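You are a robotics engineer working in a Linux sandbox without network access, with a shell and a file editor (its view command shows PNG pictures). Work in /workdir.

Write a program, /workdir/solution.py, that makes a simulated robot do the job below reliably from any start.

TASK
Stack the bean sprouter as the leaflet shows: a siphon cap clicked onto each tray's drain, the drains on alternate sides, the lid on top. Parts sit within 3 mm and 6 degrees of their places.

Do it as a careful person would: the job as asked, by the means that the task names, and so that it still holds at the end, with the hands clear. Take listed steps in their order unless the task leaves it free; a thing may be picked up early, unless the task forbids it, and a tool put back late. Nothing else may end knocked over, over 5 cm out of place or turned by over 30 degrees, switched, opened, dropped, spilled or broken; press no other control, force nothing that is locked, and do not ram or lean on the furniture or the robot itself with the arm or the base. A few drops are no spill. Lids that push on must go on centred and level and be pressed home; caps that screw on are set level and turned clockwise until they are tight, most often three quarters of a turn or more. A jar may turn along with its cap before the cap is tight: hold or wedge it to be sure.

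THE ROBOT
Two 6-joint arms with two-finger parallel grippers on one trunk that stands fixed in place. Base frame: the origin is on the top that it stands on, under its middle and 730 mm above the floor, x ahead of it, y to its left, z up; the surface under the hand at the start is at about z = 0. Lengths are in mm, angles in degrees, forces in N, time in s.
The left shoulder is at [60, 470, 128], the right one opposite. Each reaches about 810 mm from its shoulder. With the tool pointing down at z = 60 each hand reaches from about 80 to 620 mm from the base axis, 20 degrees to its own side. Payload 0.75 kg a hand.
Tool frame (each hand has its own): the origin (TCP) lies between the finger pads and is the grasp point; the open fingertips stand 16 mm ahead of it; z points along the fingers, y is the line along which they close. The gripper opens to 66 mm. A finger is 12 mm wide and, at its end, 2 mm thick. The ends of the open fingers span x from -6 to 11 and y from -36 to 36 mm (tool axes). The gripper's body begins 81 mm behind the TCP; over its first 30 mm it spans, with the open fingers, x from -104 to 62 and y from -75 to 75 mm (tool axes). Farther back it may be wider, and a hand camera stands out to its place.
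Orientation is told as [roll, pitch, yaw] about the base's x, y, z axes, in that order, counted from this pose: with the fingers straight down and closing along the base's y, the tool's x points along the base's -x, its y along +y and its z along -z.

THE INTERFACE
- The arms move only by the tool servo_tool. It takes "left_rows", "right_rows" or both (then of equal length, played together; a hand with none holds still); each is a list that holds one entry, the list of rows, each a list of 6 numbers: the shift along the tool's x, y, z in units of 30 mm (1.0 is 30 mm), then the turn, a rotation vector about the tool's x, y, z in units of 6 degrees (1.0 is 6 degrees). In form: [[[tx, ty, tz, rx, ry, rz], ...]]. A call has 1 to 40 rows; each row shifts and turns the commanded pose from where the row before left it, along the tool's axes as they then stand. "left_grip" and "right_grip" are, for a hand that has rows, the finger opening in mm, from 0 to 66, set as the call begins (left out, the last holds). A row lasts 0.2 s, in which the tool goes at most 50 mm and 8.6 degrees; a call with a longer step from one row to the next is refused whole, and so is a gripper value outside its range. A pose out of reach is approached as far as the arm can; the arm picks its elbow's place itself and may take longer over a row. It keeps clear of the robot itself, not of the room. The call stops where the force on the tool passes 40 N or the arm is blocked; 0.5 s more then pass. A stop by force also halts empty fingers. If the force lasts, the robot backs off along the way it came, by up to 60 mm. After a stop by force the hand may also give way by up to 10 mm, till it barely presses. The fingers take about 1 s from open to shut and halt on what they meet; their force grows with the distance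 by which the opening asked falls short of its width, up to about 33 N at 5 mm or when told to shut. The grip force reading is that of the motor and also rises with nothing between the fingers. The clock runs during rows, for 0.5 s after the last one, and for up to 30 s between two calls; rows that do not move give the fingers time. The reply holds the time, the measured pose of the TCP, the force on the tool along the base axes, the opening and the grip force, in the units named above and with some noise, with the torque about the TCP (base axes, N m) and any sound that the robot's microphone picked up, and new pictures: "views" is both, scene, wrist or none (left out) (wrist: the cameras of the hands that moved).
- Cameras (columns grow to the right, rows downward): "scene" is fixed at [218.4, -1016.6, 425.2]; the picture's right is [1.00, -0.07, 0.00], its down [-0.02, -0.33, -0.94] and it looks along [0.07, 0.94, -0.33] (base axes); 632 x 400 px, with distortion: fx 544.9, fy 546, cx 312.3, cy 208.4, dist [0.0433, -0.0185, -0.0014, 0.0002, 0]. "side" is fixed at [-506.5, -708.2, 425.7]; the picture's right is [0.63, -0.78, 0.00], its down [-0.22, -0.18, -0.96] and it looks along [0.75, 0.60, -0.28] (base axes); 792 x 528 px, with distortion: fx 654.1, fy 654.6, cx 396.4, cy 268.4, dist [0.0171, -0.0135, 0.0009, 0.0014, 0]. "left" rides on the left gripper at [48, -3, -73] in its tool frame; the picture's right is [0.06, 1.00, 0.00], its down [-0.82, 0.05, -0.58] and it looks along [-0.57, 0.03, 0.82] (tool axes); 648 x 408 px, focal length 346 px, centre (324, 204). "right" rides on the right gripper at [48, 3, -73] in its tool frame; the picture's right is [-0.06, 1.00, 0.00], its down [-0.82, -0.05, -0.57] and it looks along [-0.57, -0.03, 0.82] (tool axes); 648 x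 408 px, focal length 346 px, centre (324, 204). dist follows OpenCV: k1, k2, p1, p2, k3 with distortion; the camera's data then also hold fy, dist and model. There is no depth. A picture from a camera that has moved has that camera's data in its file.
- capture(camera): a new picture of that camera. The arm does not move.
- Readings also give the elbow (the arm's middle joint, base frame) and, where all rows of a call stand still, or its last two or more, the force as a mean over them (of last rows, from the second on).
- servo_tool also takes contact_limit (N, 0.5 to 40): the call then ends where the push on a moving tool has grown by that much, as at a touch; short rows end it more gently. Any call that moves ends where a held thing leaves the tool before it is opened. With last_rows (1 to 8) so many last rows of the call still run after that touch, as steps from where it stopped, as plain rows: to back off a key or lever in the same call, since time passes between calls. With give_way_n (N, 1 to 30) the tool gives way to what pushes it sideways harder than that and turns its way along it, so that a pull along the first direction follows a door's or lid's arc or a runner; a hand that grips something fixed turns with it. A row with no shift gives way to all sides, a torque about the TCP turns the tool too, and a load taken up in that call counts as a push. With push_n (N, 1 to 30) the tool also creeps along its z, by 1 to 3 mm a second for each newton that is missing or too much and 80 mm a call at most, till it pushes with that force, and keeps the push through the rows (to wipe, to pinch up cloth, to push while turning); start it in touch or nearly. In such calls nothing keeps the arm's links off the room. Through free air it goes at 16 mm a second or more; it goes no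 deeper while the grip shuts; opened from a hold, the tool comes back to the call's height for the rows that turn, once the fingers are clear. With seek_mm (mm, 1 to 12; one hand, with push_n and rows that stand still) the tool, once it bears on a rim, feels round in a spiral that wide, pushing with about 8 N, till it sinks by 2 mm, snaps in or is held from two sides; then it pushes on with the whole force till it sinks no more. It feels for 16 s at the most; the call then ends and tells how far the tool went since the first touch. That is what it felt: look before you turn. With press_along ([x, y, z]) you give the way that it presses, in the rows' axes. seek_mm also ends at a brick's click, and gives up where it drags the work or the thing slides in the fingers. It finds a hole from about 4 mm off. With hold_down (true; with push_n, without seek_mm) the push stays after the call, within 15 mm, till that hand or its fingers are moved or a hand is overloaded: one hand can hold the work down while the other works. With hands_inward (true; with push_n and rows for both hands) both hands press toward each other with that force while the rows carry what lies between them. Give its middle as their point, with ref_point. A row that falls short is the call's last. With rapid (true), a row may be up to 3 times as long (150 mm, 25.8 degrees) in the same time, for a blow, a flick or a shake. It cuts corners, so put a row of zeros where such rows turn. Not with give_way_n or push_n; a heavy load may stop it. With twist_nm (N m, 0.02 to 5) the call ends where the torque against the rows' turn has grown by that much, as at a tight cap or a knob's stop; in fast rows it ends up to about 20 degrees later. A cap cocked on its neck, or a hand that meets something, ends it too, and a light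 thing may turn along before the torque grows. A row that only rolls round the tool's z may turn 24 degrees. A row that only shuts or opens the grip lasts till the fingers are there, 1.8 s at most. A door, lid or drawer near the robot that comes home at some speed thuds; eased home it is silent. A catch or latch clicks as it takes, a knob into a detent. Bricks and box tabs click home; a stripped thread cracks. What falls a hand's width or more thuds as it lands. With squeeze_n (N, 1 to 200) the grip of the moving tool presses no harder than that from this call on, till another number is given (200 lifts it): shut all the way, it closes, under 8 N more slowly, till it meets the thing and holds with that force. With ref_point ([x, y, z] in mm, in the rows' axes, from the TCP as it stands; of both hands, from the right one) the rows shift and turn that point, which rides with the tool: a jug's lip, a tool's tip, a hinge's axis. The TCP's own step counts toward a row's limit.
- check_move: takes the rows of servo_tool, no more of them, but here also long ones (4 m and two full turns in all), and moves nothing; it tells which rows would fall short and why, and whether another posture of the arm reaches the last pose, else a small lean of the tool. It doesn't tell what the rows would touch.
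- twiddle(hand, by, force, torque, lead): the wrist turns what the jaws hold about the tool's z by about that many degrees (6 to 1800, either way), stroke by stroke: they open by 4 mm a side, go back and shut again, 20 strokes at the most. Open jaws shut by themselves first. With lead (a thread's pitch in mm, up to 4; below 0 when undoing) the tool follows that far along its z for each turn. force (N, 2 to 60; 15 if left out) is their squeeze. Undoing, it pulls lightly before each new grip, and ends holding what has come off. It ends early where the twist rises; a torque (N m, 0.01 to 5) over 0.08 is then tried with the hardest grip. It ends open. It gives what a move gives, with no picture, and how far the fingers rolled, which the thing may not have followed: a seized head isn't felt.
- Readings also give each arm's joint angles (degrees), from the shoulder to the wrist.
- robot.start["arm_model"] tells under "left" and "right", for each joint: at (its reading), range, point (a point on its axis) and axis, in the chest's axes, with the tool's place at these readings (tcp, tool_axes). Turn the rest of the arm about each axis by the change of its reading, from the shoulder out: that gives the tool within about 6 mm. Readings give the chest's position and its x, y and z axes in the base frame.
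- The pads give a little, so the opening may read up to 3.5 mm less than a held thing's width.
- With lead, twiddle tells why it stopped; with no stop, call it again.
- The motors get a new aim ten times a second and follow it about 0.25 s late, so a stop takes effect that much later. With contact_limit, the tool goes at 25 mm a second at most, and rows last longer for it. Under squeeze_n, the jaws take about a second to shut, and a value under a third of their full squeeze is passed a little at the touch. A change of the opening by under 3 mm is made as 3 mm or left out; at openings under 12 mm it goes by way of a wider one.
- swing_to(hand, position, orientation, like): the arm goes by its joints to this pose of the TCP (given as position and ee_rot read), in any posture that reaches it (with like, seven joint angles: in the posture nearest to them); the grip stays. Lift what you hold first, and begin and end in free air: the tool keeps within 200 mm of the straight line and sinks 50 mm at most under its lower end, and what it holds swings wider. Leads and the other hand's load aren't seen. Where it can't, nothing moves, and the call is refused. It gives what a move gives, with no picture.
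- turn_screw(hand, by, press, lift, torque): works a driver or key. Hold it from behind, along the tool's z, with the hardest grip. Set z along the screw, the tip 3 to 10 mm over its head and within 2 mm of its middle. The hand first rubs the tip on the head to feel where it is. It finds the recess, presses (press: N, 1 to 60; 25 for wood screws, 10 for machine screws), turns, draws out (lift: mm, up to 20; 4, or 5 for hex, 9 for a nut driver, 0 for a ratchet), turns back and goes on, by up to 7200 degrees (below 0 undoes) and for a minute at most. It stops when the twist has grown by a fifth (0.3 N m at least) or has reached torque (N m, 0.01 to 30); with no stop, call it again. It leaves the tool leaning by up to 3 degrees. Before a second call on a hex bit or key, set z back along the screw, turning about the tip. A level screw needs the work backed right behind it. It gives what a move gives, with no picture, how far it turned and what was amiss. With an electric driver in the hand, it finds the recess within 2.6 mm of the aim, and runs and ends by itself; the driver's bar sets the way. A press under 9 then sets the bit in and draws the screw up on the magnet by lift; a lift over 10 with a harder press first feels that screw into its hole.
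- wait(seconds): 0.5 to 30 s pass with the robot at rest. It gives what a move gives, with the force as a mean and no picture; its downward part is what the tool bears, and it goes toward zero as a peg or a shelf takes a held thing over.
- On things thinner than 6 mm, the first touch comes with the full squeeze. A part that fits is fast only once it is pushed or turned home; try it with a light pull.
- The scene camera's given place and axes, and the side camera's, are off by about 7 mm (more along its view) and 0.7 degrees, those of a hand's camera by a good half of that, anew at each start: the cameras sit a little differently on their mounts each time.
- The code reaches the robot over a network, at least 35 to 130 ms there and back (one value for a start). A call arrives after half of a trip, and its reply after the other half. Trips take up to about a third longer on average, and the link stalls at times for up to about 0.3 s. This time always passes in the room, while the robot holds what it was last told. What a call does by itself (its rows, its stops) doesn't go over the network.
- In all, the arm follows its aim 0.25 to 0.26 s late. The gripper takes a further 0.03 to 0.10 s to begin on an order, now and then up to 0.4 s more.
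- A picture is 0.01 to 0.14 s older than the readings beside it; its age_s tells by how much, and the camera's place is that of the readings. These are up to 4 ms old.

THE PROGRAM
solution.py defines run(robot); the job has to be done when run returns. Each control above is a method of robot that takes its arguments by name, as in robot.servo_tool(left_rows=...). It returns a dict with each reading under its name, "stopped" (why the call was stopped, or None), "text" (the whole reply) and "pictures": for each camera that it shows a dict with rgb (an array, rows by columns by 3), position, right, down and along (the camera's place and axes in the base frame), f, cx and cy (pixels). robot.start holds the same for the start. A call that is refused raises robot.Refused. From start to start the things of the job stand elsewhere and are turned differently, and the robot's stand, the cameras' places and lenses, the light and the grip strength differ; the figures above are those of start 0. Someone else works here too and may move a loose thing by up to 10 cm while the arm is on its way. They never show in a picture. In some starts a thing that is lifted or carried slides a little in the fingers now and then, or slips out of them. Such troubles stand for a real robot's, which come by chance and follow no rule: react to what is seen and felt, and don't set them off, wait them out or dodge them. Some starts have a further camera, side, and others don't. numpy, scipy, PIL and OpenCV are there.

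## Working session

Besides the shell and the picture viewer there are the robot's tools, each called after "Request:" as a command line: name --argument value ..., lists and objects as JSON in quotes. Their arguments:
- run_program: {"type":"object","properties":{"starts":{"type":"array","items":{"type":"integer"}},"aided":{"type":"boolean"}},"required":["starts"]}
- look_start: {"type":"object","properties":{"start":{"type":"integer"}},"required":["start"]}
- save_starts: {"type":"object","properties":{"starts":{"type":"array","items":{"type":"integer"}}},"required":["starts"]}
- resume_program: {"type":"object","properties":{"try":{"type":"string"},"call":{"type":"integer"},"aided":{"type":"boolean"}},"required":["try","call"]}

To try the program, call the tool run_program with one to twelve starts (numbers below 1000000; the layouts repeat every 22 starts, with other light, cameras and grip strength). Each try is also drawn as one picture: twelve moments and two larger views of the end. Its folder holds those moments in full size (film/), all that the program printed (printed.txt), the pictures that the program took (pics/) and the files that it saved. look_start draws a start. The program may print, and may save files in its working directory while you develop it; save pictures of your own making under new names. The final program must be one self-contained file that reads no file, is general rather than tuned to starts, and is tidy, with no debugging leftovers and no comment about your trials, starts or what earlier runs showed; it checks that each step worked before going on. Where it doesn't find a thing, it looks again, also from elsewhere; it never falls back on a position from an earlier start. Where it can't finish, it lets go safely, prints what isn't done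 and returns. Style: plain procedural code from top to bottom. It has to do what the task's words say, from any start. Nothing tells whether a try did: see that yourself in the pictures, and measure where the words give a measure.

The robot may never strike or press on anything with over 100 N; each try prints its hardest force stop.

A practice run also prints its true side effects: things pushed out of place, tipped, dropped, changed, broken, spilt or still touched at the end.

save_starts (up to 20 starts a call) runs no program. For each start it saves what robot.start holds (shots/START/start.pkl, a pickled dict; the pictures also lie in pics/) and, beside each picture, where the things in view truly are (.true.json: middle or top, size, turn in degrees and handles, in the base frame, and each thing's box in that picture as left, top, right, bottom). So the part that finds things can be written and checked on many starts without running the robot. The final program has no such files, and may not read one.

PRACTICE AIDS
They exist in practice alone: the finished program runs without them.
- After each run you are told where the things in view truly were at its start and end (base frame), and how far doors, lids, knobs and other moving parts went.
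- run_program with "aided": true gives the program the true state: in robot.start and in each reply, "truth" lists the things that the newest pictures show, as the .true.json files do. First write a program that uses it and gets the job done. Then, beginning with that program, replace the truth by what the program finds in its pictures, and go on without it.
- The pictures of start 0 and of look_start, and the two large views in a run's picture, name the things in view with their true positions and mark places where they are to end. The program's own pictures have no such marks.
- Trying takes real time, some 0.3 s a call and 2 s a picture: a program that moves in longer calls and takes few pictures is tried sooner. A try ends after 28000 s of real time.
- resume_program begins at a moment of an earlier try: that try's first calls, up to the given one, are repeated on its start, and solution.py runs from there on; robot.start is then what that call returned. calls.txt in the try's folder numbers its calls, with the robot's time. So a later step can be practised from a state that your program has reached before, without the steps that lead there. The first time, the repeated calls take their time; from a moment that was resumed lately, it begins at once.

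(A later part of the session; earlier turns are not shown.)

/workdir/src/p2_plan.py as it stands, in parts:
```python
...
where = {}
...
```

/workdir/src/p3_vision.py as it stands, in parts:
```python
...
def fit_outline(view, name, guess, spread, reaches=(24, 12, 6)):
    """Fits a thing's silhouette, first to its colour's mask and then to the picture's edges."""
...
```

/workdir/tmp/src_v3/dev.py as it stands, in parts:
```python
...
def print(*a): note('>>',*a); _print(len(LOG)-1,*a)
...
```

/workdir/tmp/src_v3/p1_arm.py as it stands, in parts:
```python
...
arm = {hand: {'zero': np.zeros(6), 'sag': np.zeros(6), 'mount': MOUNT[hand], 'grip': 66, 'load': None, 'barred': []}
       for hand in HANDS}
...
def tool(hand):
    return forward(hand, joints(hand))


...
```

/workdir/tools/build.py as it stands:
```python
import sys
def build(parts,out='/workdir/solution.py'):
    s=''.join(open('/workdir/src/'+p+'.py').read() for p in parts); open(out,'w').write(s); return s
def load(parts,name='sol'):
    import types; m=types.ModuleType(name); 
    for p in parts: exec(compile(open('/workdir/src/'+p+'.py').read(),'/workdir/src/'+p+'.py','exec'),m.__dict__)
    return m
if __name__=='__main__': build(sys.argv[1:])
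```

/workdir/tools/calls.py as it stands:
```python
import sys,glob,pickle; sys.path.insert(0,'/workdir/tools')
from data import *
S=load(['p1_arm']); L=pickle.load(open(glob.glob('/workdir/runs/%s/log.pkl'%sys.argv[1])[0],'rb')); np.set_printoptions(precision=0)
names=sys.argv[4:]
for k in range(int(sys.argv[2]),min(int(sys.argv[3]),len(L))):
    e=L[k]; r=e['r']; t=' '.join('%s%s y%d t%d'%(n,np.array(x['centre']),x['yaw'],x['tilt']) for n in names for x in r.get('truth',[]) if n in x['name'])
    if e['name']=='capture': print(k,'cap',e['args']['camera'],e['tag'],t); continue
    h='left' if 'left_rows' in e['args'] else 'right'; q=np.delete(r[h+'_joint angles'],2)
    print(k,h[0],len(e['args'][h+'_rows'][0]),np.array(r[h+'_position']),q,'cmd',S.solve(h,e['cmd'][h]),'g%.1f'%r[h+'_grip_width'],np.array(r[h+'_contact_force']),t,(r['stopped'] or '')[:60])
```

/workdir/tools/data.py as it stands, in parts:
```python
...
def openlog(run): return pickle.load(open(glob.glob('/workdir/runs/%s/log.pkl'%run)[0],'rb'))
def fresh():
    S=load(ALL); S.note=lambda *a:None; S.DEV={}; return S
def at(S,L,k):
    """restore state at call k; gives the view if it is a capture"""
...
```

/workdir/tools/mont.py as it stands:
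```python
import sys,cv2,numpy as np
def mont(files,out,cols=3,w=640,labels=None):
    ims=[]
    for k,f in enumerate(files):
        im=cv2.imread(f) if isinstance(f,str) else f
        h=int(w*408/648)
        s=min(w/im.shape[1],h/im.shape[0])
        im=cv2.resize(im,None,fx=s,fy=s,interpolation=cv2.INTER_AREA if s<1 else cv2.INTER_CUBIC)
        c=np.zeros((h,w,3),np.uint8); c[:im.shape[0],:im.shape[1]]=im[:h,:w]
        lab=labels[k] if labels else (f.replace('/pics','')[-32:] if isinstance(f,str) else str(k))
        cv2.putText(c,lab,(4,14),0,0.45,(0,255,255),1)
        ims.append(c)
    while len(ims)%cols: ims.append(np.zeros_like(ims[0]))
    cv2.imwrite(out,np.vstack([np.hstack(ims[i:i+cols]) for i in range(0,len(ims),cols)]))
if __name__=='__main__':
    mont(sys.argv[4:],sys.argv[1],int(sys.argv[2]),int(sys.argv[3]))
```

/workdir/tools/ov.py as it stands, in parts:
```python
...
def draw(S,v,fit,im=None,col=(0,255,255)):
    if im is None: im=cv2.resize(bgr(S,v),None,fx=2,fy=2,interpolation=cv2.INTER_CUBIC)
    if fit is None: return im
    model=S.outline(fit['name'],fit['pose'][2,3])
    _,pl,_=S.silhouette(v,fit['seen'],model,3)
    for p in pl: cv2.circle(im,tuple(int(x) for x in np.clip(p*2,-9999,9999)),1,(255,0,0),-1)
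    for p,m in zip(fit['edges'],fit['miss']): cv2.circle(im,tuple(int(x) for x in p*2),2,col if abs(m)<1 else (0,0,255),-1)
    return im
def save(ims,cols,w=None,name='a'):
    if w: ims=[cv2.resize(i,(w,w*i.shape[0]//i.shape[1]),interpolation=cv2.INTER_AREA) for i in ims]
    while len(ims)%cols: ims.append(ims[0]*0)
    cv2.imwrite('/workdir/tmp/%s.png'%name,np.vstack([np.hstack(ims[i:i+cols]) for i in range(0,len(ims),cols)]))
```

```bash
cd /workdir; sed -n 330,640p src/p6_steps.py
```

```text
        if gap(goal, watch(hand)) < most:
            return
        wiggle(hand, raised(goal, -1), radius)
    if gap(goal, watch(hand)) > 4.3:
        raise Retry('the %s does not go into its seat' % state['load'])


def straighten(hand):
    """Each seat has a little play. Moving the seated lid over the lowest tray lines the trays up."""
    for _ in range(2):
        view = look(OTHER[hand])
        lid = watch(hand, view)
        lid = level(lid, lid[2, 3])
        base = fit_outline(view, 'green', raised(lid, -120), (5, 5, .05, .02, .02, 1), (12, 6))
        note('  base', base and (base['pose'][:3, 3] - lid[:3, 3], round(base['match'], 2)))
        if not base or not 1.2 < np.linalg.norm((base['pose'] - lid)[:2, 3]) < 6:
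            break
        wiggle(hand, raised(base['pose'], 120), 2)


def stack_up(name):
    """Sets a tray or the lid on the stack, while the other hand's camera guides it and checks its seat."""
    hand, grasp, goal = plan_box(name)
    eye, below = OTHER[hand], BELOW[name]
    go(eye, watch_pose(eye, name, goal @ grasp))
    take_box(hand, name, grasp)
    DEV['tag'] = 'ref ' + name
    fit = fit_outline(look(eye), below, where[below], (8, 8, 3, .15, .15, 5))
    DEV['tag'] = 'set ' + name
    if not fit or fit['match'] < .4:
        miss(below)
    note('ref', to_steps(inverse(where[below]) @ fit['pose']), round(fit['match'], 2), round(fit['whole'], 2))
    goal = DEV['goal'] = facing(seat(name, fit['pose']), goal)
    move_stack(fit['pose'])
    go(hand, raised(goal, 32) @ inverse(arm[hand]['held']))
    watch(hand)
    nest(hand, goal)
    if name == 'lid':
        straighten(hand)
    let_go(hand, 40 if name == 'lid' else 26)
    DEV['tag'] = 'after ' + name
    pose = fit_part(look(eye), name, where[name])
    DEV['tag'] = ''
    if pose is None or gap(goal, pose) > 4.3:
        miss(name)
    where[name] = facing(seat(name, where[below]), goal)
    stack.append(name)
    move_stack(pose)


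# ---------------------------------------------------------------- caps

def inspect_cap(hand, name):
    """Looks at a cap's end from close by, to be sure of its place and of where its mouth is."""
    pose = where[name]
    view = look_at(hand, pose[:3, 3], (25, 40, 52), 200,
                   lambda bearing, slant: -600 * min(abs((turn(2, bearing) @ turn(1, -slant))[:3, 2] @ pose[:3, 2]), .8))
    fits = cap_fits([view], pose)
    if not fits:
        miss(name)
    seen, vote = blend(fits, pose, (3, 3, 3, 4, 4, 4)), bore_vote(fits[0])
    note('inspect', name, pose[:3, 3], to_steps(inverse(pose) @ seen), 'vote %.2f' % vote, round(fits[0]['match'], 2))
    where[name] = tidy(cap_frame(seen[:3, 3], seen[:3, 2] * (1 if vote > 0 else -1)))
    expect_nothing_moved()


def take_cap(hand, name, width, grasp, cap):
    set_grip(hand, width)
    go(hand, raised(grasp, 35))
    fits = cap_fits([look(hand)], cap)
    seen = blend(fits, cap, (3, 3, 3, 5, 5, 5))
    note('above cap', seen[:3, 3] - cap[:3, 3], 'axis %.0f' % lean(inverse(cap) @ seen), fits and ('vote %.2f' % bore_vote(fits[0]), round(fits[0]['match'], 2)))
    if not fits or lean(inverse(cap) @ seen) > 12 or bore_vote(fits[0]) < -.5:
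        miss(name)
    expect_nothing_moved()
    move = shift(*seen[:3, 3] - cap[:3, 3])
    take(hand, name, move @ grasp, width, 23 if abs(grasp[:3, 1] @ cap[:3, 2]) > .7 else 18, move @ cap)


def see_held_cap(hand):
    """A picture from the hand, by which the cap's pose between the fingers is brought up to date."""
    state, view = arm[hand], look(hand)
    if not holds(hand):
        raise Retry('the cap has left the fingers')
    for pivot in (0, 25, -25):
        guess = tool_of(view) @ PAD @ turn(1, pivot) @ inverse(PAD) @ state['held']
        fit = fit_outline(view, 'cap', guess, (3, .5, 3, 1, 8, 1), (24, 12, 6, 4))
        note('  in hand', pivot, fit and (to_steps(inverse(state['held']) @ state['mount'] @ fit['seen']), round(fit['match'], 2), round(fit['whole'], 2)))
        if fit and fit['match'] > .5:
            state['held'] = state['mount'] @ fit['seen']
            break
    return view


def cap_edge(view):
    """The picture row at which the held cap's top ends between the fingers."""
    state = arm[view['hand']]
    middle = project(view, carry(inverse(state['mount']) @ state['held'], CAP_LENGTH / 2 * UP))
    red = pixels(mask_of(view, 'cap'), middle + np.stack(np.meshgrid(np.arange(-5, 6.), np.arange(60.)), -1))
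    return middle[1] + red.mean(1).sum()


def move_cap(hand, name, width, grasp, cap, goal):
    take_cap(hand, name, width, grasp, cap)
    go(hand, raised(goal, 30) @ inverse(arm[hand]['held']), 20.)
    DEV['tag'] = 'put'
    see_held_cap(hand)
    DEV['tag'] = ''
    expect_nothing_moved()
    put_down(hand, goal)
    where[name] = tidy(where[name])


def see_drain(view, tray):
    """Notes the stack's place from a picture that shows a part of the top tray, and gives the top of its drain."""
    fit = fit_outline(view, tray, where[tray], (8, 8, 2, .5, .5, 3), (40, 20, 10, 6))
    note('  tray', fit and (to_steps(inverse(where[tray]) @ fit['pose']), round(fit['match'], 2), round(fit['whole'], 2)))
    if not fit or fit['match'] < .4:
        miss(tray)
    move_stack(fit['pose'])
    return carry(fit['pose'], DRAIN)


def slip_on(tray):
    """Slips the held cap over the tray's drain and lets go."""
    state, name, lifted = arm['right'], arm['right']['load'], tool('right')
    mouth, edge = shift(0, 0, -CAP_LENGTH / 2), None
    for aside in ((0, 0), (0, 0), (0, 0), (2, 0), (-2, 0), (0, 2), (0, -2)):
        if edge is None:
            DEV['tag'] = 'lifted'
            edge = cap_edge(see_held_cap('right'))
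            room, goal = best_spin(where[tray] @ shift(*DRAIN), state['held'], obstacles('right'))
            note('  spin', '%.0f' % room, '%.0f' % lean(goal @ inverse(state['held']) @ DOWN))
            if room < 2:
                raise Retry('the cap has turned in the fingers')
            go('right', raised(goal, 55) @ inverse(state['held'] @ mouth))
        DEV['tag'] = 'hover ' + tray
        view = look('right')
        DEV['tag'] = 'slip ' + tray
        note('  edge %.1f' % (cap_edge(view) - edge))
        if abs(cap_edge(view) - edge) > 4 or not holds('right'):
            go('right', lifted)
            edge = None
            continue
        goal[:3, 3] = see_drain(view, tray)
        expect_nothing_moved()
        pose = goal @ shift(*aside, 0) @ inverse(state['held'] @ mouth)
        slide('right', raised(pose, 10))
        check('right', settle('right', over('right', pose, 6), .8, 16, .25))
        note('  aim', (tool('right') @ state['held'] @ mouth)[:3, 3] - goal[:3, 3], cap_truth(tray))
        stopped = lower('right', pose[2, 3] - 6)
        for _ in range(2):
            if not stopped and tool('right')[2, 3] > pose[2, 3] - 7:
                stopped = bear_down('right', 4)
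        note('  low', (tool('right') @ state['held'] @ mouth)[:3, 3] - goal[:3, 3], cap_truth(tray))
        if tool('right')[2, 3] < pose[2, 3] - 5:
            capped.append(tray)
            state['load'] = None
            del where[name]
            set_grip('right', 28)
            return slide('right', raised(tool('right'), 50))
        check('right', stopped)
        slide('right', raised(pose, 55))
    raise Retry('the cap does not go over the drain')


def next_move(name):
    """Hand and plan of the move that brings a cap nearer to standing free on its mouth; None if there is none."""
    boxes = obstacles('right', [name], other_at=park('left'))
    plan = plan_standing(name, boxes) or plan_laying('right', name, boxes, boxes)
    if plan:
        return 'right', plan
    plan = plan_laying('left', name, obstacles('left', [name], other_at=park('right')), boxes)
    return plan and ('left', plan)


def bring_cap(tray):
    """Gets a loose cap to stand on its mouth, takes it from above and slips it over the tray's drain."""
    if not loose_caps():
        note_caps(sweep('right', 15) + sweep('left', 15))

    def ease(name):
        grasps = cap_grasps(name, [0, 20, -20], obstacles('right', [name]))
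        in_tray = any(np.linalg.norm((where[name] - where[other])[:2, 3]) < 55 for other in TRAYS)
        return (grasps[0][0] if grasps else -20) + 100 * in_tray + 10 * posture(where[name])

    name = next((name for name in sorted(loose_caps(), key=ease, reverse=True)
                 if plan_fitting(name, tray, obstacles('right', [name])) or next_move(name)), None)
    if name is None:
        raise GiveUp('no loose cap is within reach')
    inspect_cap(nearer_hand(where[name][:3, 3] - [0, 60, 0]), name)
    for _ in range(4):
        plan = plan_fitting(name, tray, obstacles('right', [name], other_at=park('left')))
        move = ('right', plan) if plan else next_move(name)
        if not move:
            break
        clear_hand(OTHER[move[0]])
        if plan:
            take_cap('right', name, *plan)
            return slip_on(tray)
        move_cap(move[0], name, *move[1])
    raise Retry('there is no way to take the cap')


def plan_press(tray):
    """The hand that presses the cap and its pose; the fingers have to be upright, or they would cock the cap."""
    options = []
    for hand in HANDS:
        boxes = obstacles(hand, other_at=park(OTHER[hand]))
        for bearing in range(0, 360, 15):
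            pose = pinch(carry(where[tray], DRAIN) + 18 * UP, bearing, 0)
            room = min(room_for(hand, pose, 0, boxes, 55), 15)
            options += [(room - travel(hand, pose) / 15 + whim(2), hand, pose)] * bool(room > 2)
    if not options:
        raise Retry('no hand has room to press the cap')
    return max(options, key=lambda option: option[0])[1:]


def press_cap(tray):
    """Presses the cap on the drain home with the shut fingertips."""
    hand, pose = plan_press(tray)
    clear_hand(OTHER[hand])
    go(hand, raised(pose, 45))
    DEV['tag'] = 'press ' + tray
    view = look(hand)
    drain = see_drain(view, tray)
    top = drain + np.vstack([ring(r, r, r, 8) for r in (2, 4, 6)])
    red = pixels(mask_of(view, 'cap'), project(view, carry(inverse(camera_of(view)), top))).mean()
    note('  on drain', hand, red, cap_truth(tray))
    if red < .7:
        capped.remove(tray)
        name = next(name for name in ('cap0', 'cap1', 'cap2') if name not in where)
        where[name] = shift(*drain)
        miss(name)
    pose = shift(*drain + 18 * UP - (pose @ PAD)[:3, 3]) @ pose
    slide(hand, raised(pose, 10), 0)
    check(hand, settle(hand, raised(pose, 6), 1.2, 6, .3))
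    stopped = lower(hand, pose[2, 3] - 5)
    for depth in range(8):
        if stopped or 'snap' in ' '.join(sounds):
            break
        stopped = bear_down(hand, 4)
    note('  pressed', depth, (tool(hand) - pose)[:3, 3], set(sounds), reading[hand + '_contact_force'], reading['stopped'], cap_truth(tray))
    slide(hand, raised(pose, 45))
    DEV['tag'] = ''
    if 'snap' not in ' '.join(sounds):
        raise Retry('the cap has not clicked')


def fit_siphon(tray):
    if tray not in capped:
        sounds.clear()
        bring_cap(tray)
    press_cap(tray)


# ---------------------------------------------------------------- the job

def persist(step, name, tries=8):
    """Does a step, and begins it anew, with empty hands and all lost things found, when it goes wrong."""
    setbacks.clear()
    while len(setbacks) < tries:
        try:
            for hand in sorted(HANDS, key=lambda hand: arm[hand]['load'] is not None):
                clear_hand(hand)
            while lost:
                if lost[0] in where:
                    find_again(lost[0])
                lost[:] = [other for other in lost if other != lost[0]]
            return step(name)
        except (Retry, robot.Refused) as trouble:
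            print('Trying again: %s.' % trouble)
            setbacks.append(trouble)
    raise GiveUp('it went wrong %d times' % tries)


def withdraw(hand):
    """Empties the hand and takes it away, as far as that can be done."""
    for way_out in (clear_hand, drop_off, clear_hand):
        try:
            if way_out is clear_hand or arm[hand]['load']:
                way_out(hand)
        except (Retry, robot.Refused) as trouble:
            print('While letting go: %s.' % trouble)


def run(given):
    global robot
    robot = given
    begin_arms()
    steps = [('find the parts', survey, None)]
    for tray in TRAYS:
        steps += [('stack the %s tray' % tray, stack_up, tray), ('click a cap into the %s tray' % tray, fit_siphon, tray)]
    steps += [('put the lid on', stack_up, 'lid'), ('clear the hands', lambda _: None, None)]
    for done, (_, step, name) in enumerate(steps):
        try:
            note('==', _)
            persist(step, name)
        except GiveUp as reason:
            for hand in HANDS:
                withdraw(hand)
            print('Giving up: %s. Not done: %s.' % (reason, '; '.join(words for words, _, _ in steps[done:])))
            return
    print('The sprouter is stacked.')
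```

```bash
cd /workdir; export OMP_NUM_THREADS=1; tail -40 runs/023_start9/notes.txt; python3 tools/calls.py 023_start9 266 303 orange yellow; cat tools/data.py tools/ov.py tools/show.py
```

```text
184 part [-0.2 1. 2.1 -0.6 -0. -0.1] 0.93 'gap 2.7'
187 part [-1.1 -1.6 0.3 0.5 0.1 -0.2] 0.94 'gap 0.9'
190 part [-1.1 -1.4 0.1 0.6 0.2 -0.3] 1.0 'gap 1.0'
190 == click a cap into the yellow tray
195 inspect cap0 [ 389.4 -217.6 9.6] [-0.3 0. 1.2 -0.1 -0.1 0. ] vote 1.03 0.99
198 above cap [ 0.2 -0.1 -0.3] axis 1 'vote 0.84' 1.0
204 grip cap0 17.1 [0.8 0.6 0.1]
208 in hand 0 [ 1.5 -0.5 -2.1 0.1 0.4 0. ] 0.99 0.53
216 above cap [-0.3 0.9 0.6] axis 0 'vote 1.33' 0.96
222 grip cap0 17.1 [0.1 0.6 0.6]
224 in hand 0 [ 0.5 0.6 -1.2 -0.1 0.9 0. ] 1.0 0.51
224 spin 12 1
226 edge -1.0
226 tray [ 0.6 -0.7 1.4 0.1 0.2 -0.2] 0.99 0.33
230 aim [-0.5 0. 6.2] T[-0.2 -0.3 7.5] t1
232 low [-0.5 -1.3 -7.3] T[-0.3 0.5 -6.5] t1
236 tray [0.6 0.9 1.8 0.2 0.4 0.4] 0.9 0.38
236 on drain right 1.0 T[ -0.3 0.5 -14.5] t0
244 !! snap
244 pressed 4 [ 0. 0.5 -5.4] {'' 'snap'} [-0.6 -1.2 17.5] None T[ -0.3 0.5 -15.5] t0
245 == stack the orange tray
249 look orange [ 0.1 0.4 0.5 -0.9 -0.4 -0. ] 1.0 0.91 2.1
249 plan right 17 [ 0. -53.5 32. ] 0
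252 above [-0.9 0.9 -0.3 0.9 0.1 0.1] 0.99 0.28
258 grip orange 2.3 [0.3 1.1 1.2]
260 ref [-1.7 0.9 0.1 -0. 0.1 0.1] 0.83 0.8
262 part [-2.4 -3.4 30.4 1.6 0. 1. ] 0.77 'gap 31.9'
265 part [-1.2 -0.2 12. 0.4 -0.3 0.4] 0.77 'gap 12.7'
268 part [-0.4 0.9 13.3 0.6 -0.3 -0.1] 0.76 'gap 14.3'
270 part [ 0.7 0.8 2.1 -2.2 0.8 -0.9] 0.73 'gap 5.2'
273 part [-2.2 0.8 -0.5 0.2 -0.6 0.2] 0.76 'gap 1.3'
276 part [-2.9 4.4 2.3 1.6 -0.8 0.5] 0.75 'gap 4.8'
276 >> Trying again: orange is not where it was.
286 found orange [269.4 -25.1 118.2] 6.249989535635222 1.196716606069946 1.5825117549624477
288 look orange [-0.7 0.7 0.6 0.2 0.4 0.2] 0.98 0.87 2.0
288 plan right 24 [ 0. -53.5 32. ] 0
291 above [-0.3 1.9 1.5 0.9 -0. -0. ] 0.96 0.25
299 grip orange 2.3 [-0.3 -0. 0.5]
301 >> Trying again: yellow is not where it was.
362 >> Giving up: the yellow is nowhere to be seen. Not done: stack the orange tray; click a cap into the orange tray; put the lid on; clear the hands.
266 r 2 [270. -81. 171.] [  62.   18.   76.   -1.   88. -123.] cmd [  62.   17.   76.   -1.   88. -122.] g2.3 [10. 17.  4.] orange[265. -27. 150.] y6 t2 yellow[266. -25. 102.] y-173 t0 
267 r 2 [270. -81. 175.] [  62.   18.   76.   -1.   88. -122.] cmd [  62.   17.   75.   -1.   88. -122.] g2.3 [ 2.  4. -6.] orange[266. -26. 153.] y6 t2 yellow[266. -25. 102.] y-173 t0 
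268 cap left set orange orange[266. -26. 153.] y6 t2 yellow[266. -25. 102.] y-173 t0
269 r 5 [271. -79. 166.] [  62.   19.   76.   -1.   88. -122.] cmd [  62.   20.   75.   -1.   88. -122.] g2.3 [-6. -9. -0.] orange[267. -25. 145.] y6 t2 yellow[266. -25. 102.] y-173 t0 
270 cap left set orange orange[267. -25. 145.] y6 t2 yellow[266. -25. 102.] y-173 t0
271 r 40 [269. -81. 162.] [  62.   17.   80.   -0.   83. -123.] cmd [  62.   16.   80.    0.   84. -124.] g2.3 [-1.  0.  4.] orange[264. -25. 142.] y6 t0 yellow[265. -25. 102.] y-174 t0 
272 r 35 [268. -80. 162.] [  62.   17.   80.   -0.   84. -124.] cmd [  62.   16.   80.    0.   84. -124.] g2.3 [ 3.  8. -1.] orange[264. -25. 142.] y6 t0 yellow[265. -25. 102.] y-174 t0 
273 cap left set orange orange[264. -25. 142.] y6 t0 yellow[265. -25. 102.] y-174 t0
274 r 5 [268. -80. 162.] [  62.   17.   80.   -0.   84. -124.] cmd [  62.   16.   80.    0.   84. -124.] g26.5 [-2. -2. -2.] orange[264. -25. 142.] y6 t0 yellow[265. -25. 102.] y-174 t0 
275 r 8 [266. -80. 202.] [  62.   17.   73.    0.   91. -124.] cmd [  62.   15.   72.    0.   92. -124.] g26.5 [ 1.  2. -7.] orange[264. -25. 142.] y6 t0 yellow[265. -25. 102.] y-174 t0 
276 cap left after orange orange[264. -25. 142.] y6 t0 yellow[265. -25. 102.] y-174 t0
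277 l 22 [267. 460. 250.] [ -1. -29. 113.   4.  96.  -1.] cmd [  1. -29. 113.  -3.  96.   0.] g66.1 [11. -1.  5.] orange[264. -25. 142.] y6 t0 yellow[265. -25. 102.] y-174 t0 
278 r 39 [ 266. -471.  245.] [ -1. -29. 114.   1.  95.   0.] cmd [  0. -29. 113.  -0.  96.   2.] g26.5 [10.  2.  5.] orange[264. -25. 142.] y6 t0 yellow[265. -25. 102.] y-174 t0 
279 r 5 [ 266. -471.  246.] [ -1. -29. 114.   1.  95.   0.] cmd [  0. -29. 113.  -0.  96.   2.] g66.1 [-1.  0. -3.] orange[264. -25. 142.] y6 t0 yellow[265. -25. 102.] y-174 t0 
280 r 23 [ 261. -128.  371.] [ 55.   4.  58.  10. 103. -31.] cmd [ 55.   5.  57.  10. 104. -30.] g66.1 [ -9. -12. -15.] orange[264. -25. 142.] y6 t0 yellow[265. -25. 102.] y-174 t0 
281 cap right  orange[264. -25. 142.] y6 t0 yellow[265. -25. 102.] y-174 t0
282 r 21 [168. -56. 368.] [ 83.  18.  38. -19. 116.  61.] cmd [ 83.  20.  36. -19. 117.  61.] g66.1 [1. 0. 4.] orange[264. -25. 142.] y6 t0 yellow[265. -25. 102.] y-174 t0 
283 cap right  orange[264. -25. 142.] y6 t0 yellow[265. -25. 102.] y-174 t0
284 r 8 [ 199. -100.  369.] [ 74.   3.  61.  -9. 101.  27.] cmd [ 73.   2.  60.  -8. 101.  27.] g66.1 [ 3. 17. 14.] orange[264. -25. 142.] y6 t0 yellow[265. -25. 102.] y-174 t0 
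285 cap right  orange[264. -25. 142.] y6 t0 yellow[265. -25. 102.] y-174 t0
286 r 22 [ 267. -471.  248.] [ -1. -28. 113.   1.  96.   0.] cmd [ -0. -29. 113.  -0.  96.   2.] g66.1 [10.  2.  7.] orange[264. -25. 142.] y6 t0 yellow[265. -25. 102.] y-174 t0 
287 r 28 [302. -95. 321.] [ 54.  21.  43.   8. 112. -61.] cmd [ 54.  22.  42.   9. 113. -61.] g66.1 [-12. -17. -15.] orange[264. -25. 142.] y6 t0 yellow[265. -25. 102.] y-174 t0 
288 cap right  orange[264. -25. 142.] y6 t0 yellow[265. -25. 102.] y-174 t0
289 l 22 [266. 132. 293.] [ 52.  -2.  82.  14.  86. -38.] cmd [-52.  -1.  81. -14.  85.  38.] g66.1 [-7. 10. -7.] orange[264. -25. 142.] y6 t0 yellow[265. -25. 102.] y-174 t0 
290 r 17 [268. -79. 205.] [  62.   18.   71.   -1.   93. -122.] cmd [  62.   16.   70.   -1.   93. -123.] g66.1 [10. 18.  5.] orange[264. -25. 142.] y6 t0 yellow[265. -25. 102.] y-174 t0 
291 cap right  orange[264. -25. 142.] y6 t0 yellow[265. -25. 102.] y-174 t0
292 r 2 [265. -85. 185.] [  62.   17.   75.   -1.   90. -123.] cmd [  62.   16.   75.   -1.   91. -123.] g66.1 [ 8. 18.  5.] orange[264. -25. 142.] y6 t0 yellow[265. -25. 102.] y-174 t0 
293 r 2 [267. -84. 184.] [  62.   17.   76.   -1.   89. -123.] cmd [  62.   18.   75.   -1.   90. -123.] g66.1 [2. 4. 6.] orange[264. -25. 142.] y6 t0 yellow[265. -25. 102.] y-174 t0 
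294 r 2 [267. -82. 184.] [  62.   17.   76.   -1.   89. -123.] cmd [  62.   18.   75.   -0.   90. -123.] g66.1 [-2. -3.  3.] orange[264. -25. 142.] y6 t0 yellow[265. -25. 102.] y-174 t0 
295 r 5 [269. -81. 164.] [  62.   18.   78.   -1.   85. -123.] cmd [  62.   18.   78.   -1.   86. -123.] g34.0 [-0.  2.  6.] orange[264. -25. 142.] y6 t0 yellow[265. -25. 102.] y-174 t0 
296 r 2 [268. -82. 160.] [  62.   18.   79.   -1.   85. -123.] cmd [  62.   16.   79.   -1.   85. -123.] g34.0 [ 9. 15.  3.] orange[264. -25. 142.] y6 t0 yellow[265. -25. 102.] y-174 t0 
297 r 2 [268. -82. 160.] [  62.   18.   79.   -1.   85. -123.] cmd [  62.   16.   79.   -1.   85. -123.] g34.0 [ 4.  7. -1.] orange[264. -25. 142.] y6 t0 yellow[265. -25. 102.] y-174 t0 
298 r 2 [268. -82. 160.] [  62.   18.   79.   -1.   85. -123.] cmd [  62.   16.   79.   -1.   85. -123.] g34.0 [ 6.  8. -1.] orange[264. -25. 142.] y6 t0 yellow[265. -25. 102.] y-174 t0 
299 r 5 [268. -81. 160.] [  62.   18.   79.   -1.   84. -123.] cmd [  62.   16.   79.   -1.   85. -123.] g2.3 [ 6. 13.  1.] orange[264. -26. 142.] y6 t0 yellow[265. -25. 102.] y-174 t0 
300 r 6 [267. -82. 183.] [  62.   18.   75.   -1.   89. -123.] cmd [  62.   16.   74.   -0.   90. -123.] g2.3 [  2.   1. -10.] orange[264. -27. 163.] y6 t2 yellow[265. -26. 102.] y-174 t0 
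301 cap left ref orange orange[264. -27. 163.] y6 t2 yellow[265. -26. 102.] y-174 t0
302 l 22 [266. 460. 248.] [ -2. -29. 114.   5.  95.  -1.] cmd [  1. -29. 113.  -4.  96.   0.] g66.1 [11. -0.  5.] orange[264. -26. 165.] y6 t2 yellow[265. -26. 102.] y-174 t0 
import sys,glob,pickle,time; sys.path.insert(0,'/workdir/tools')
import numpy as np, cv2
from build import load
from mont import mont
np.set_printoptions(suppress=True,precision=2,linewidth=170)
cv2.setNumThreads(1)
def logs(st): return pickle.load(open(sorted(glob.glob(f'/workdir/runs/009_start{st}/log.pkl')+glob.glob(f'/workdir/runs/01[01]_start{st}/log.pkl'))[0],'rb'))
def views_of(S,L,tag):
    V=[]
    for e in L:
        if e['tag']!=tag: continue
        S.reading.update(e['r'])
        for h in e['r']['pictures']:
            if len(e['args'][h+'_rows'][0])==40 and np.abs(e['args'][h+'_rows'][0][-1]).max()>1e-6: continue
            V.append(S.view_of(h,e['r']))
    return V
def true_poses(S,L):
    out={}; k=0; T=[]
    for e in L:
        for t in e['r'].get('truth',[]):
            if not any(u['name']==t['name'] and np.allclose(u['centre'],t['centre'],atol=3) for u in T): T.append(t)
    for t in T:
        for n in ('dish','green','yellow','orange','lid','rack','leaflet'):
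            if n in t['name']: out[n]=S.shift(*t['centre'][:2],0)@S.turn(2,t['yaw']+(90 if n=='rack' else 0))
        if 'siphon' in t['name']: out['cap%d'%k]=t; k+=1
    return out
def bgr(S,v): return np.clip(S.image_of(v),0,255).astype(np.uint8)[...,::-1].copy()
ALL=['p1_arm','p2_plan','p3_vision','p4_survey','p4b_caps','p5_move','p6_steps']
def openlog(run): return pickle.load(open(glob.glob('/workdir/runs/%s/log.pkl'%run)[0],'rb'))
def fresh():
    S=load(ALL); S.note=lambda *a:None; S.DEV={}; return S
def at(S,L,k):
    """restore state at call k; gives the view if it is a capture"""
    e=L[k]; S.where.clear(); S.where.update(e['where']); S.stack[:],S.capped[:],S.lost[:]=e['state']
    for h in S.HANDS: S.arm[h].update(e['arm'][h])
    j=k
    while L[j]['name']=='capture': j-=1
    S.reading.update(L[j]['r'])
    if e['name']=='capture': return S.view_of(e['args']['camera'],e['r'])
import sys; sys.path.insert(0,'/workdir/tools')
from data import *
def draw(S,v,fit,im=None,col=(0,255,255)):
    if im is None: im=cv2.resize(bgr(S,v),None,fx=2,fy=2,interpolation=cv2.INTER_CUBIC)
    if fit is None: return im
    model=S.outline(fit['name'],fit['pose'][2,3])
    _,pl,_=S.silhouette(v,fit['seen'],model,3)
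    for p in pl: cv2.circle(im,tuple(int(x) for x in np.clip(p*2,-9999,9999)),1,(255,0,0),-1)
    for p,m in zip(fit['edges'],fit['miss']): cv2.circle(im,tuple(int(x) for x in p*2),2,col if abs(m)<1 else (0,0,255),-1)
    return im
def save(ims,cols,w=None,name='a'):
    if w: ims=[cv2.resize(i,(w,w*i.shape[0]//i.shape[1]),interpolation=cv2.INTER_AREA) for i in ims]
    while len(ims)%cols: ims.append(ims[0]*0)
    cv2.imwrite('/workdir/tmp/%s.png'%name,np.vstack([np.hstack(ims[i:i+cols]) for i in range(0,len(ims),cols)]))
import sys,glob,pickle; sys.path.insert(0,'/workdir/tools')
from data import *
# show.py cols width run:k run:k ...
out=[]; cols,w=int(sys.argv[1]),int(sys.argv[2]); C={}
for a in sys.argv[3:]:
    run,ks=a.split(':')
    if run not in C: C[run]=pickle.load(open(glob.glob('/workdir/runs/%s/log.pkl'%run)[0],'rb'))
    for k in ks.split(','):
        im=list(C[run][int(k)]['r']['pictures'].values())[0]['rgb'][...,::-1].copy(); im=cv2.resize(im,(w,w*408//648),interpolation=cv2.INTER_AREA if w<648 else cv2.INTER_CUBIC); cv2.putText(im,run+':'+k,(5,16),0,.5,(255,255,255),2); cv2.putText(im,run+':'+k,(5,16),0,.5,(0,0,0),1); out.append(im)
while len(out)%cols: out.append(out[0]*0)
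cv2.imwrite('/workdir/tmp/a.png',np.vstack([np.hstack(out[i:i+cols]) for i in range(0,len(out),cols)]))
```

```bash
cd /workdir; export OMP_NUM_THREADS=1; cat > tmp/t1.py <<'E'
import sys; sys.path.insert(0,'/workdir/tools')
from ov import *
S=fresh(); L=openlog('023_start9'); ims=[]
for k in (273,276,301,260):
    v=at(S,L,k)
    if k in (273,276):
        g=S.where['orange'] if k==276 else S.tool('right')@S.arm['right']['held']
        f=S.fit_outline(v,'orange',g,(6,6,6,3,3,3),(40,24,12,6))
    else:
        f=S.fit_outline(v,'yellow',S.where['yellow'],(8,8,3,.15,.15,5))
    print(k,f and (f['match'],f['pose'][:3,3]))
    ims.append(draw(S,v,f))
save(ims,2,900)
E
python3 tmp/t1.py
```

```text
273 (np.float64(0.7558139534883721), array([270.17, -23.21, 118.56]))
276 (np.float64(0.7456647398843931), array([269.04, -19.76, 121.38]))
301 (np.float64(0.3898305084745763), array([271.29, -25.5 ,  77.73]))
260 (np.float64(0.8258426966292135), array([272.45, -23.73,  79.11]))
```

View /workdir/tmp/a.png

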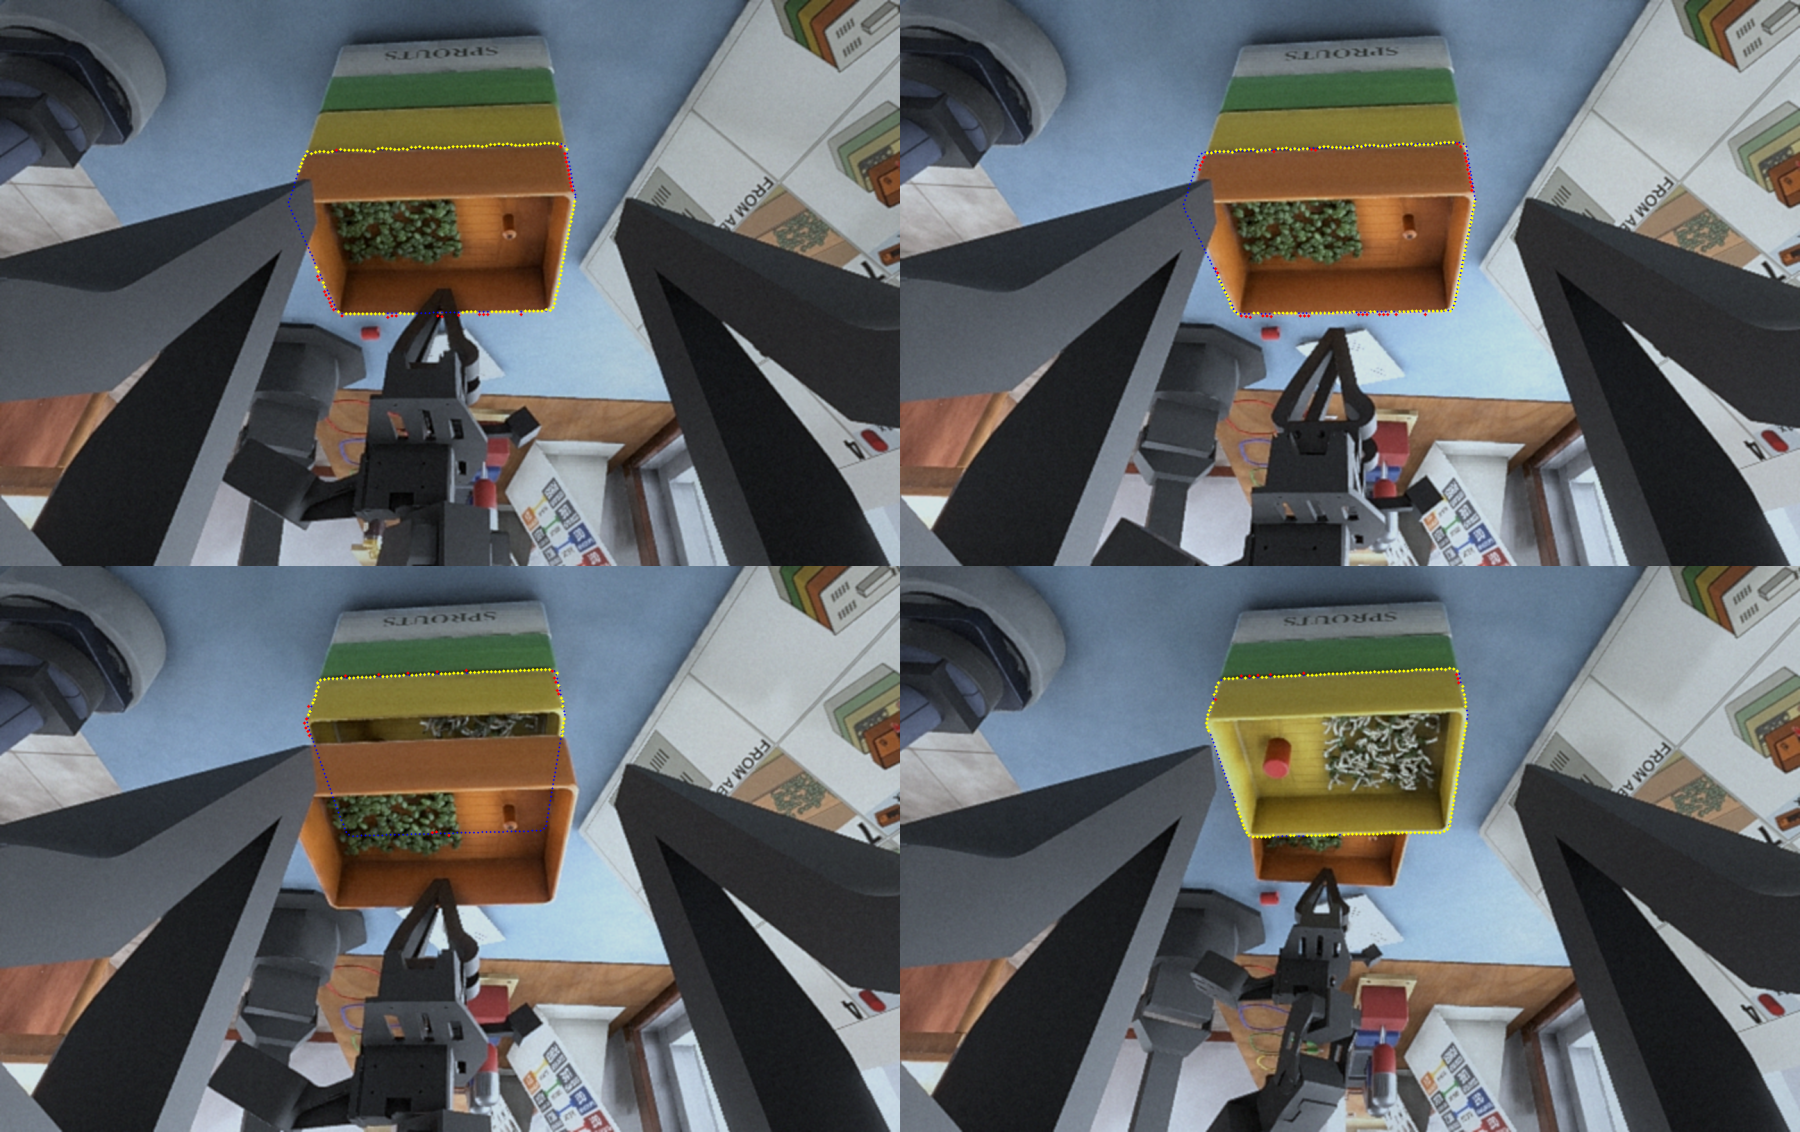

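```bash
cd /workdir; export OMP_NUM_THREADS=1; cat > tmp/t1.py <<'E'
import sys; sys.path.insert(0,'/workdir/tools')
from ov import *
S=fresh(); L=openlog('023_start9'); ims=[]
for k in (273,276):
    v=at(S,L,k)
    g=S.where['orange'] if k==276 else S.tool('right')@S.arm['right']['held']
    f=S.fit_outline(v,'orange',g,(6,6,6,3,3,3),(40,24,12,6))
    Z=7; x0,x1,y0,y1=190,430,85,240
    im=cv2.resize(v['rgb'][y0:y1,x0:x1,::-1],None,fx=Z,fy=Z,interpolation=cv2.INTER_NEAREST)
    im=np.clip(im*1.3,0,255).astype(np.uint8)
    for p,m in zip(f['edges'],f['miss']): cv2.circle(im,tuple(int(x) for x in (p-[x0,y0])*Z),2,(0,255,255) if abs(m)<1 else (0,0,255),-1)
    ims.append(im)
save(ims[1:],1)
E
python3 tmp/t1.py; cat tools/ev_obs.py
```

```text
import sys; sys.path.insert(0,'/workdir/tools')
from ov import *
import os
np.set_printoptions(precision=1)
CACHE='/workdir/tmp/obs.pkl'
def collect(pats):
    out=[]
    for d in sorted(sum([glob.glob('/workdir/runs/%s'%a) for a in pats],[])):
        L=pickle.load(open(d+'/log.pkl','rb')); T={}; last=None
        for k,e in enumerate(L):
            for t in e['r'].get('truth') or []:
                for n in ('dish','green','yellow','orange','lid'):
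                    if n in t['name']: T[n]=t
            if e['name']!='capture': last=e; continue
            kind=e['tag'].split(' ')[0]; holder={'left':'right','right':'left'}[e['args']['camera']]
            if kind=='after' or kind in('ref','set') and e['arm'][holder]['load']==e['tag'].split()[1]:
                out.append((os.path.basename(d),k,[{**last,'r':{a:b for a,b in last['r'].items() if a!='pictures'}},e],dict(T)))
    return out
def truepose(S,T,n):
    return S.shift(*np.subtract(T[n]['centre'],[0,0,{'lid':15,'dish':22.5}.get(n,23)-.5]))@S.turn(2,T[n]['yaw'])
def main(S,only=None,verbose=True,draws=None):
    D=pickle.load(open(CACHE,'rb')); res={}; ims=[]
    for run,k,L,T in D:
        kind,name=L[1]['tag'].split(); below=S.BELOW[name]
        if only and name not in only: continue
        v=at(S,L,1); hand=S.OTHER[v['hand']]
        if kind=='ref':
            fit=ref=S.see(v,below,S.where[below],S.REF_SPREAD) if hasattr(S,'see') else S.fit_outline(v,below,S.where[below],(8,8,4,.5,.5,5))
            reft=truepose(S,T,below); res.setdefault(('ref',name),[]).append(ref['match'] if ref else 0)
            if verbose: print(run,k,'ref',name,ref and '%.2f'%ref['match'],ref and S.to_steps(S.inverse(S.facing(reft,ref['pose']))@ref['pose']))
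        else:
            if not ref: continue
            guess=S.where[name] if kind=='after' else S.tool(hand)@S.arm[hand]['held']
            if hasattr(S,'see'): fit=S.see(v,name,guess,S.HELD_SPREAD)
            else: fit=S.fit_vents(v,guess,(6,6,6,3,3,3)) if name=='lid' else S.fit_outline(v,name,guess,(6,6,6,3,3,3),(40,24,12,6))
            if not fit: print(run,k,kind,name,'NONE'); continue
            rt=S.facing(reft,ref['pose']); pt=S.facing(truepose(S,T,name),fit['pose'])
            err=(S.inverse(ref['pose'])@fit['pose'])[:3,3]-(S.inverse(rt)@pt)[:3,3]
            err=ref['pose'][:3,:3]@err; look=S.turn(2,S.heading(ref['pose'][:3,3]-S.camera_of(v)[:3,3]))[:3,:3]; err=err@look
            tl=S.lean(S.inverse(ref['pose'])@fit['pose'])
            res.setdefault((kind,name),[]).append(np.r_[err,tl-T[name]['tilt'],fit['match']])
            if verbose: print('  ',k,kind,name,'%.2f'%fit['match'],err,'tilt %.1f/%d'%(tl,T[name]['tilt']))
        if draws and (run,k) in draws: ims.append(draw(S,v,fit)[:480,280:1020])
    for key,r in sorted(res.items()):
        r=np.array(r); print(key,len(r),'mean',np.round(r.mean(0),2).tolist(),'sd',np.round(r.std(0),2).tolist(),'min match %.2f'%(r.min() if r.ndim==1 else r[:,-1].min()))
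    if ims: save(ims,3,640)
if __name__=='__main__':
    if sys.argv[1]=='collect': pickle.dump(collect(sys.argv[2:]),open(CACHE,'wb'))
    else: main(fresh(),sys.argv[2:],sys.argv[1]=='v')
```

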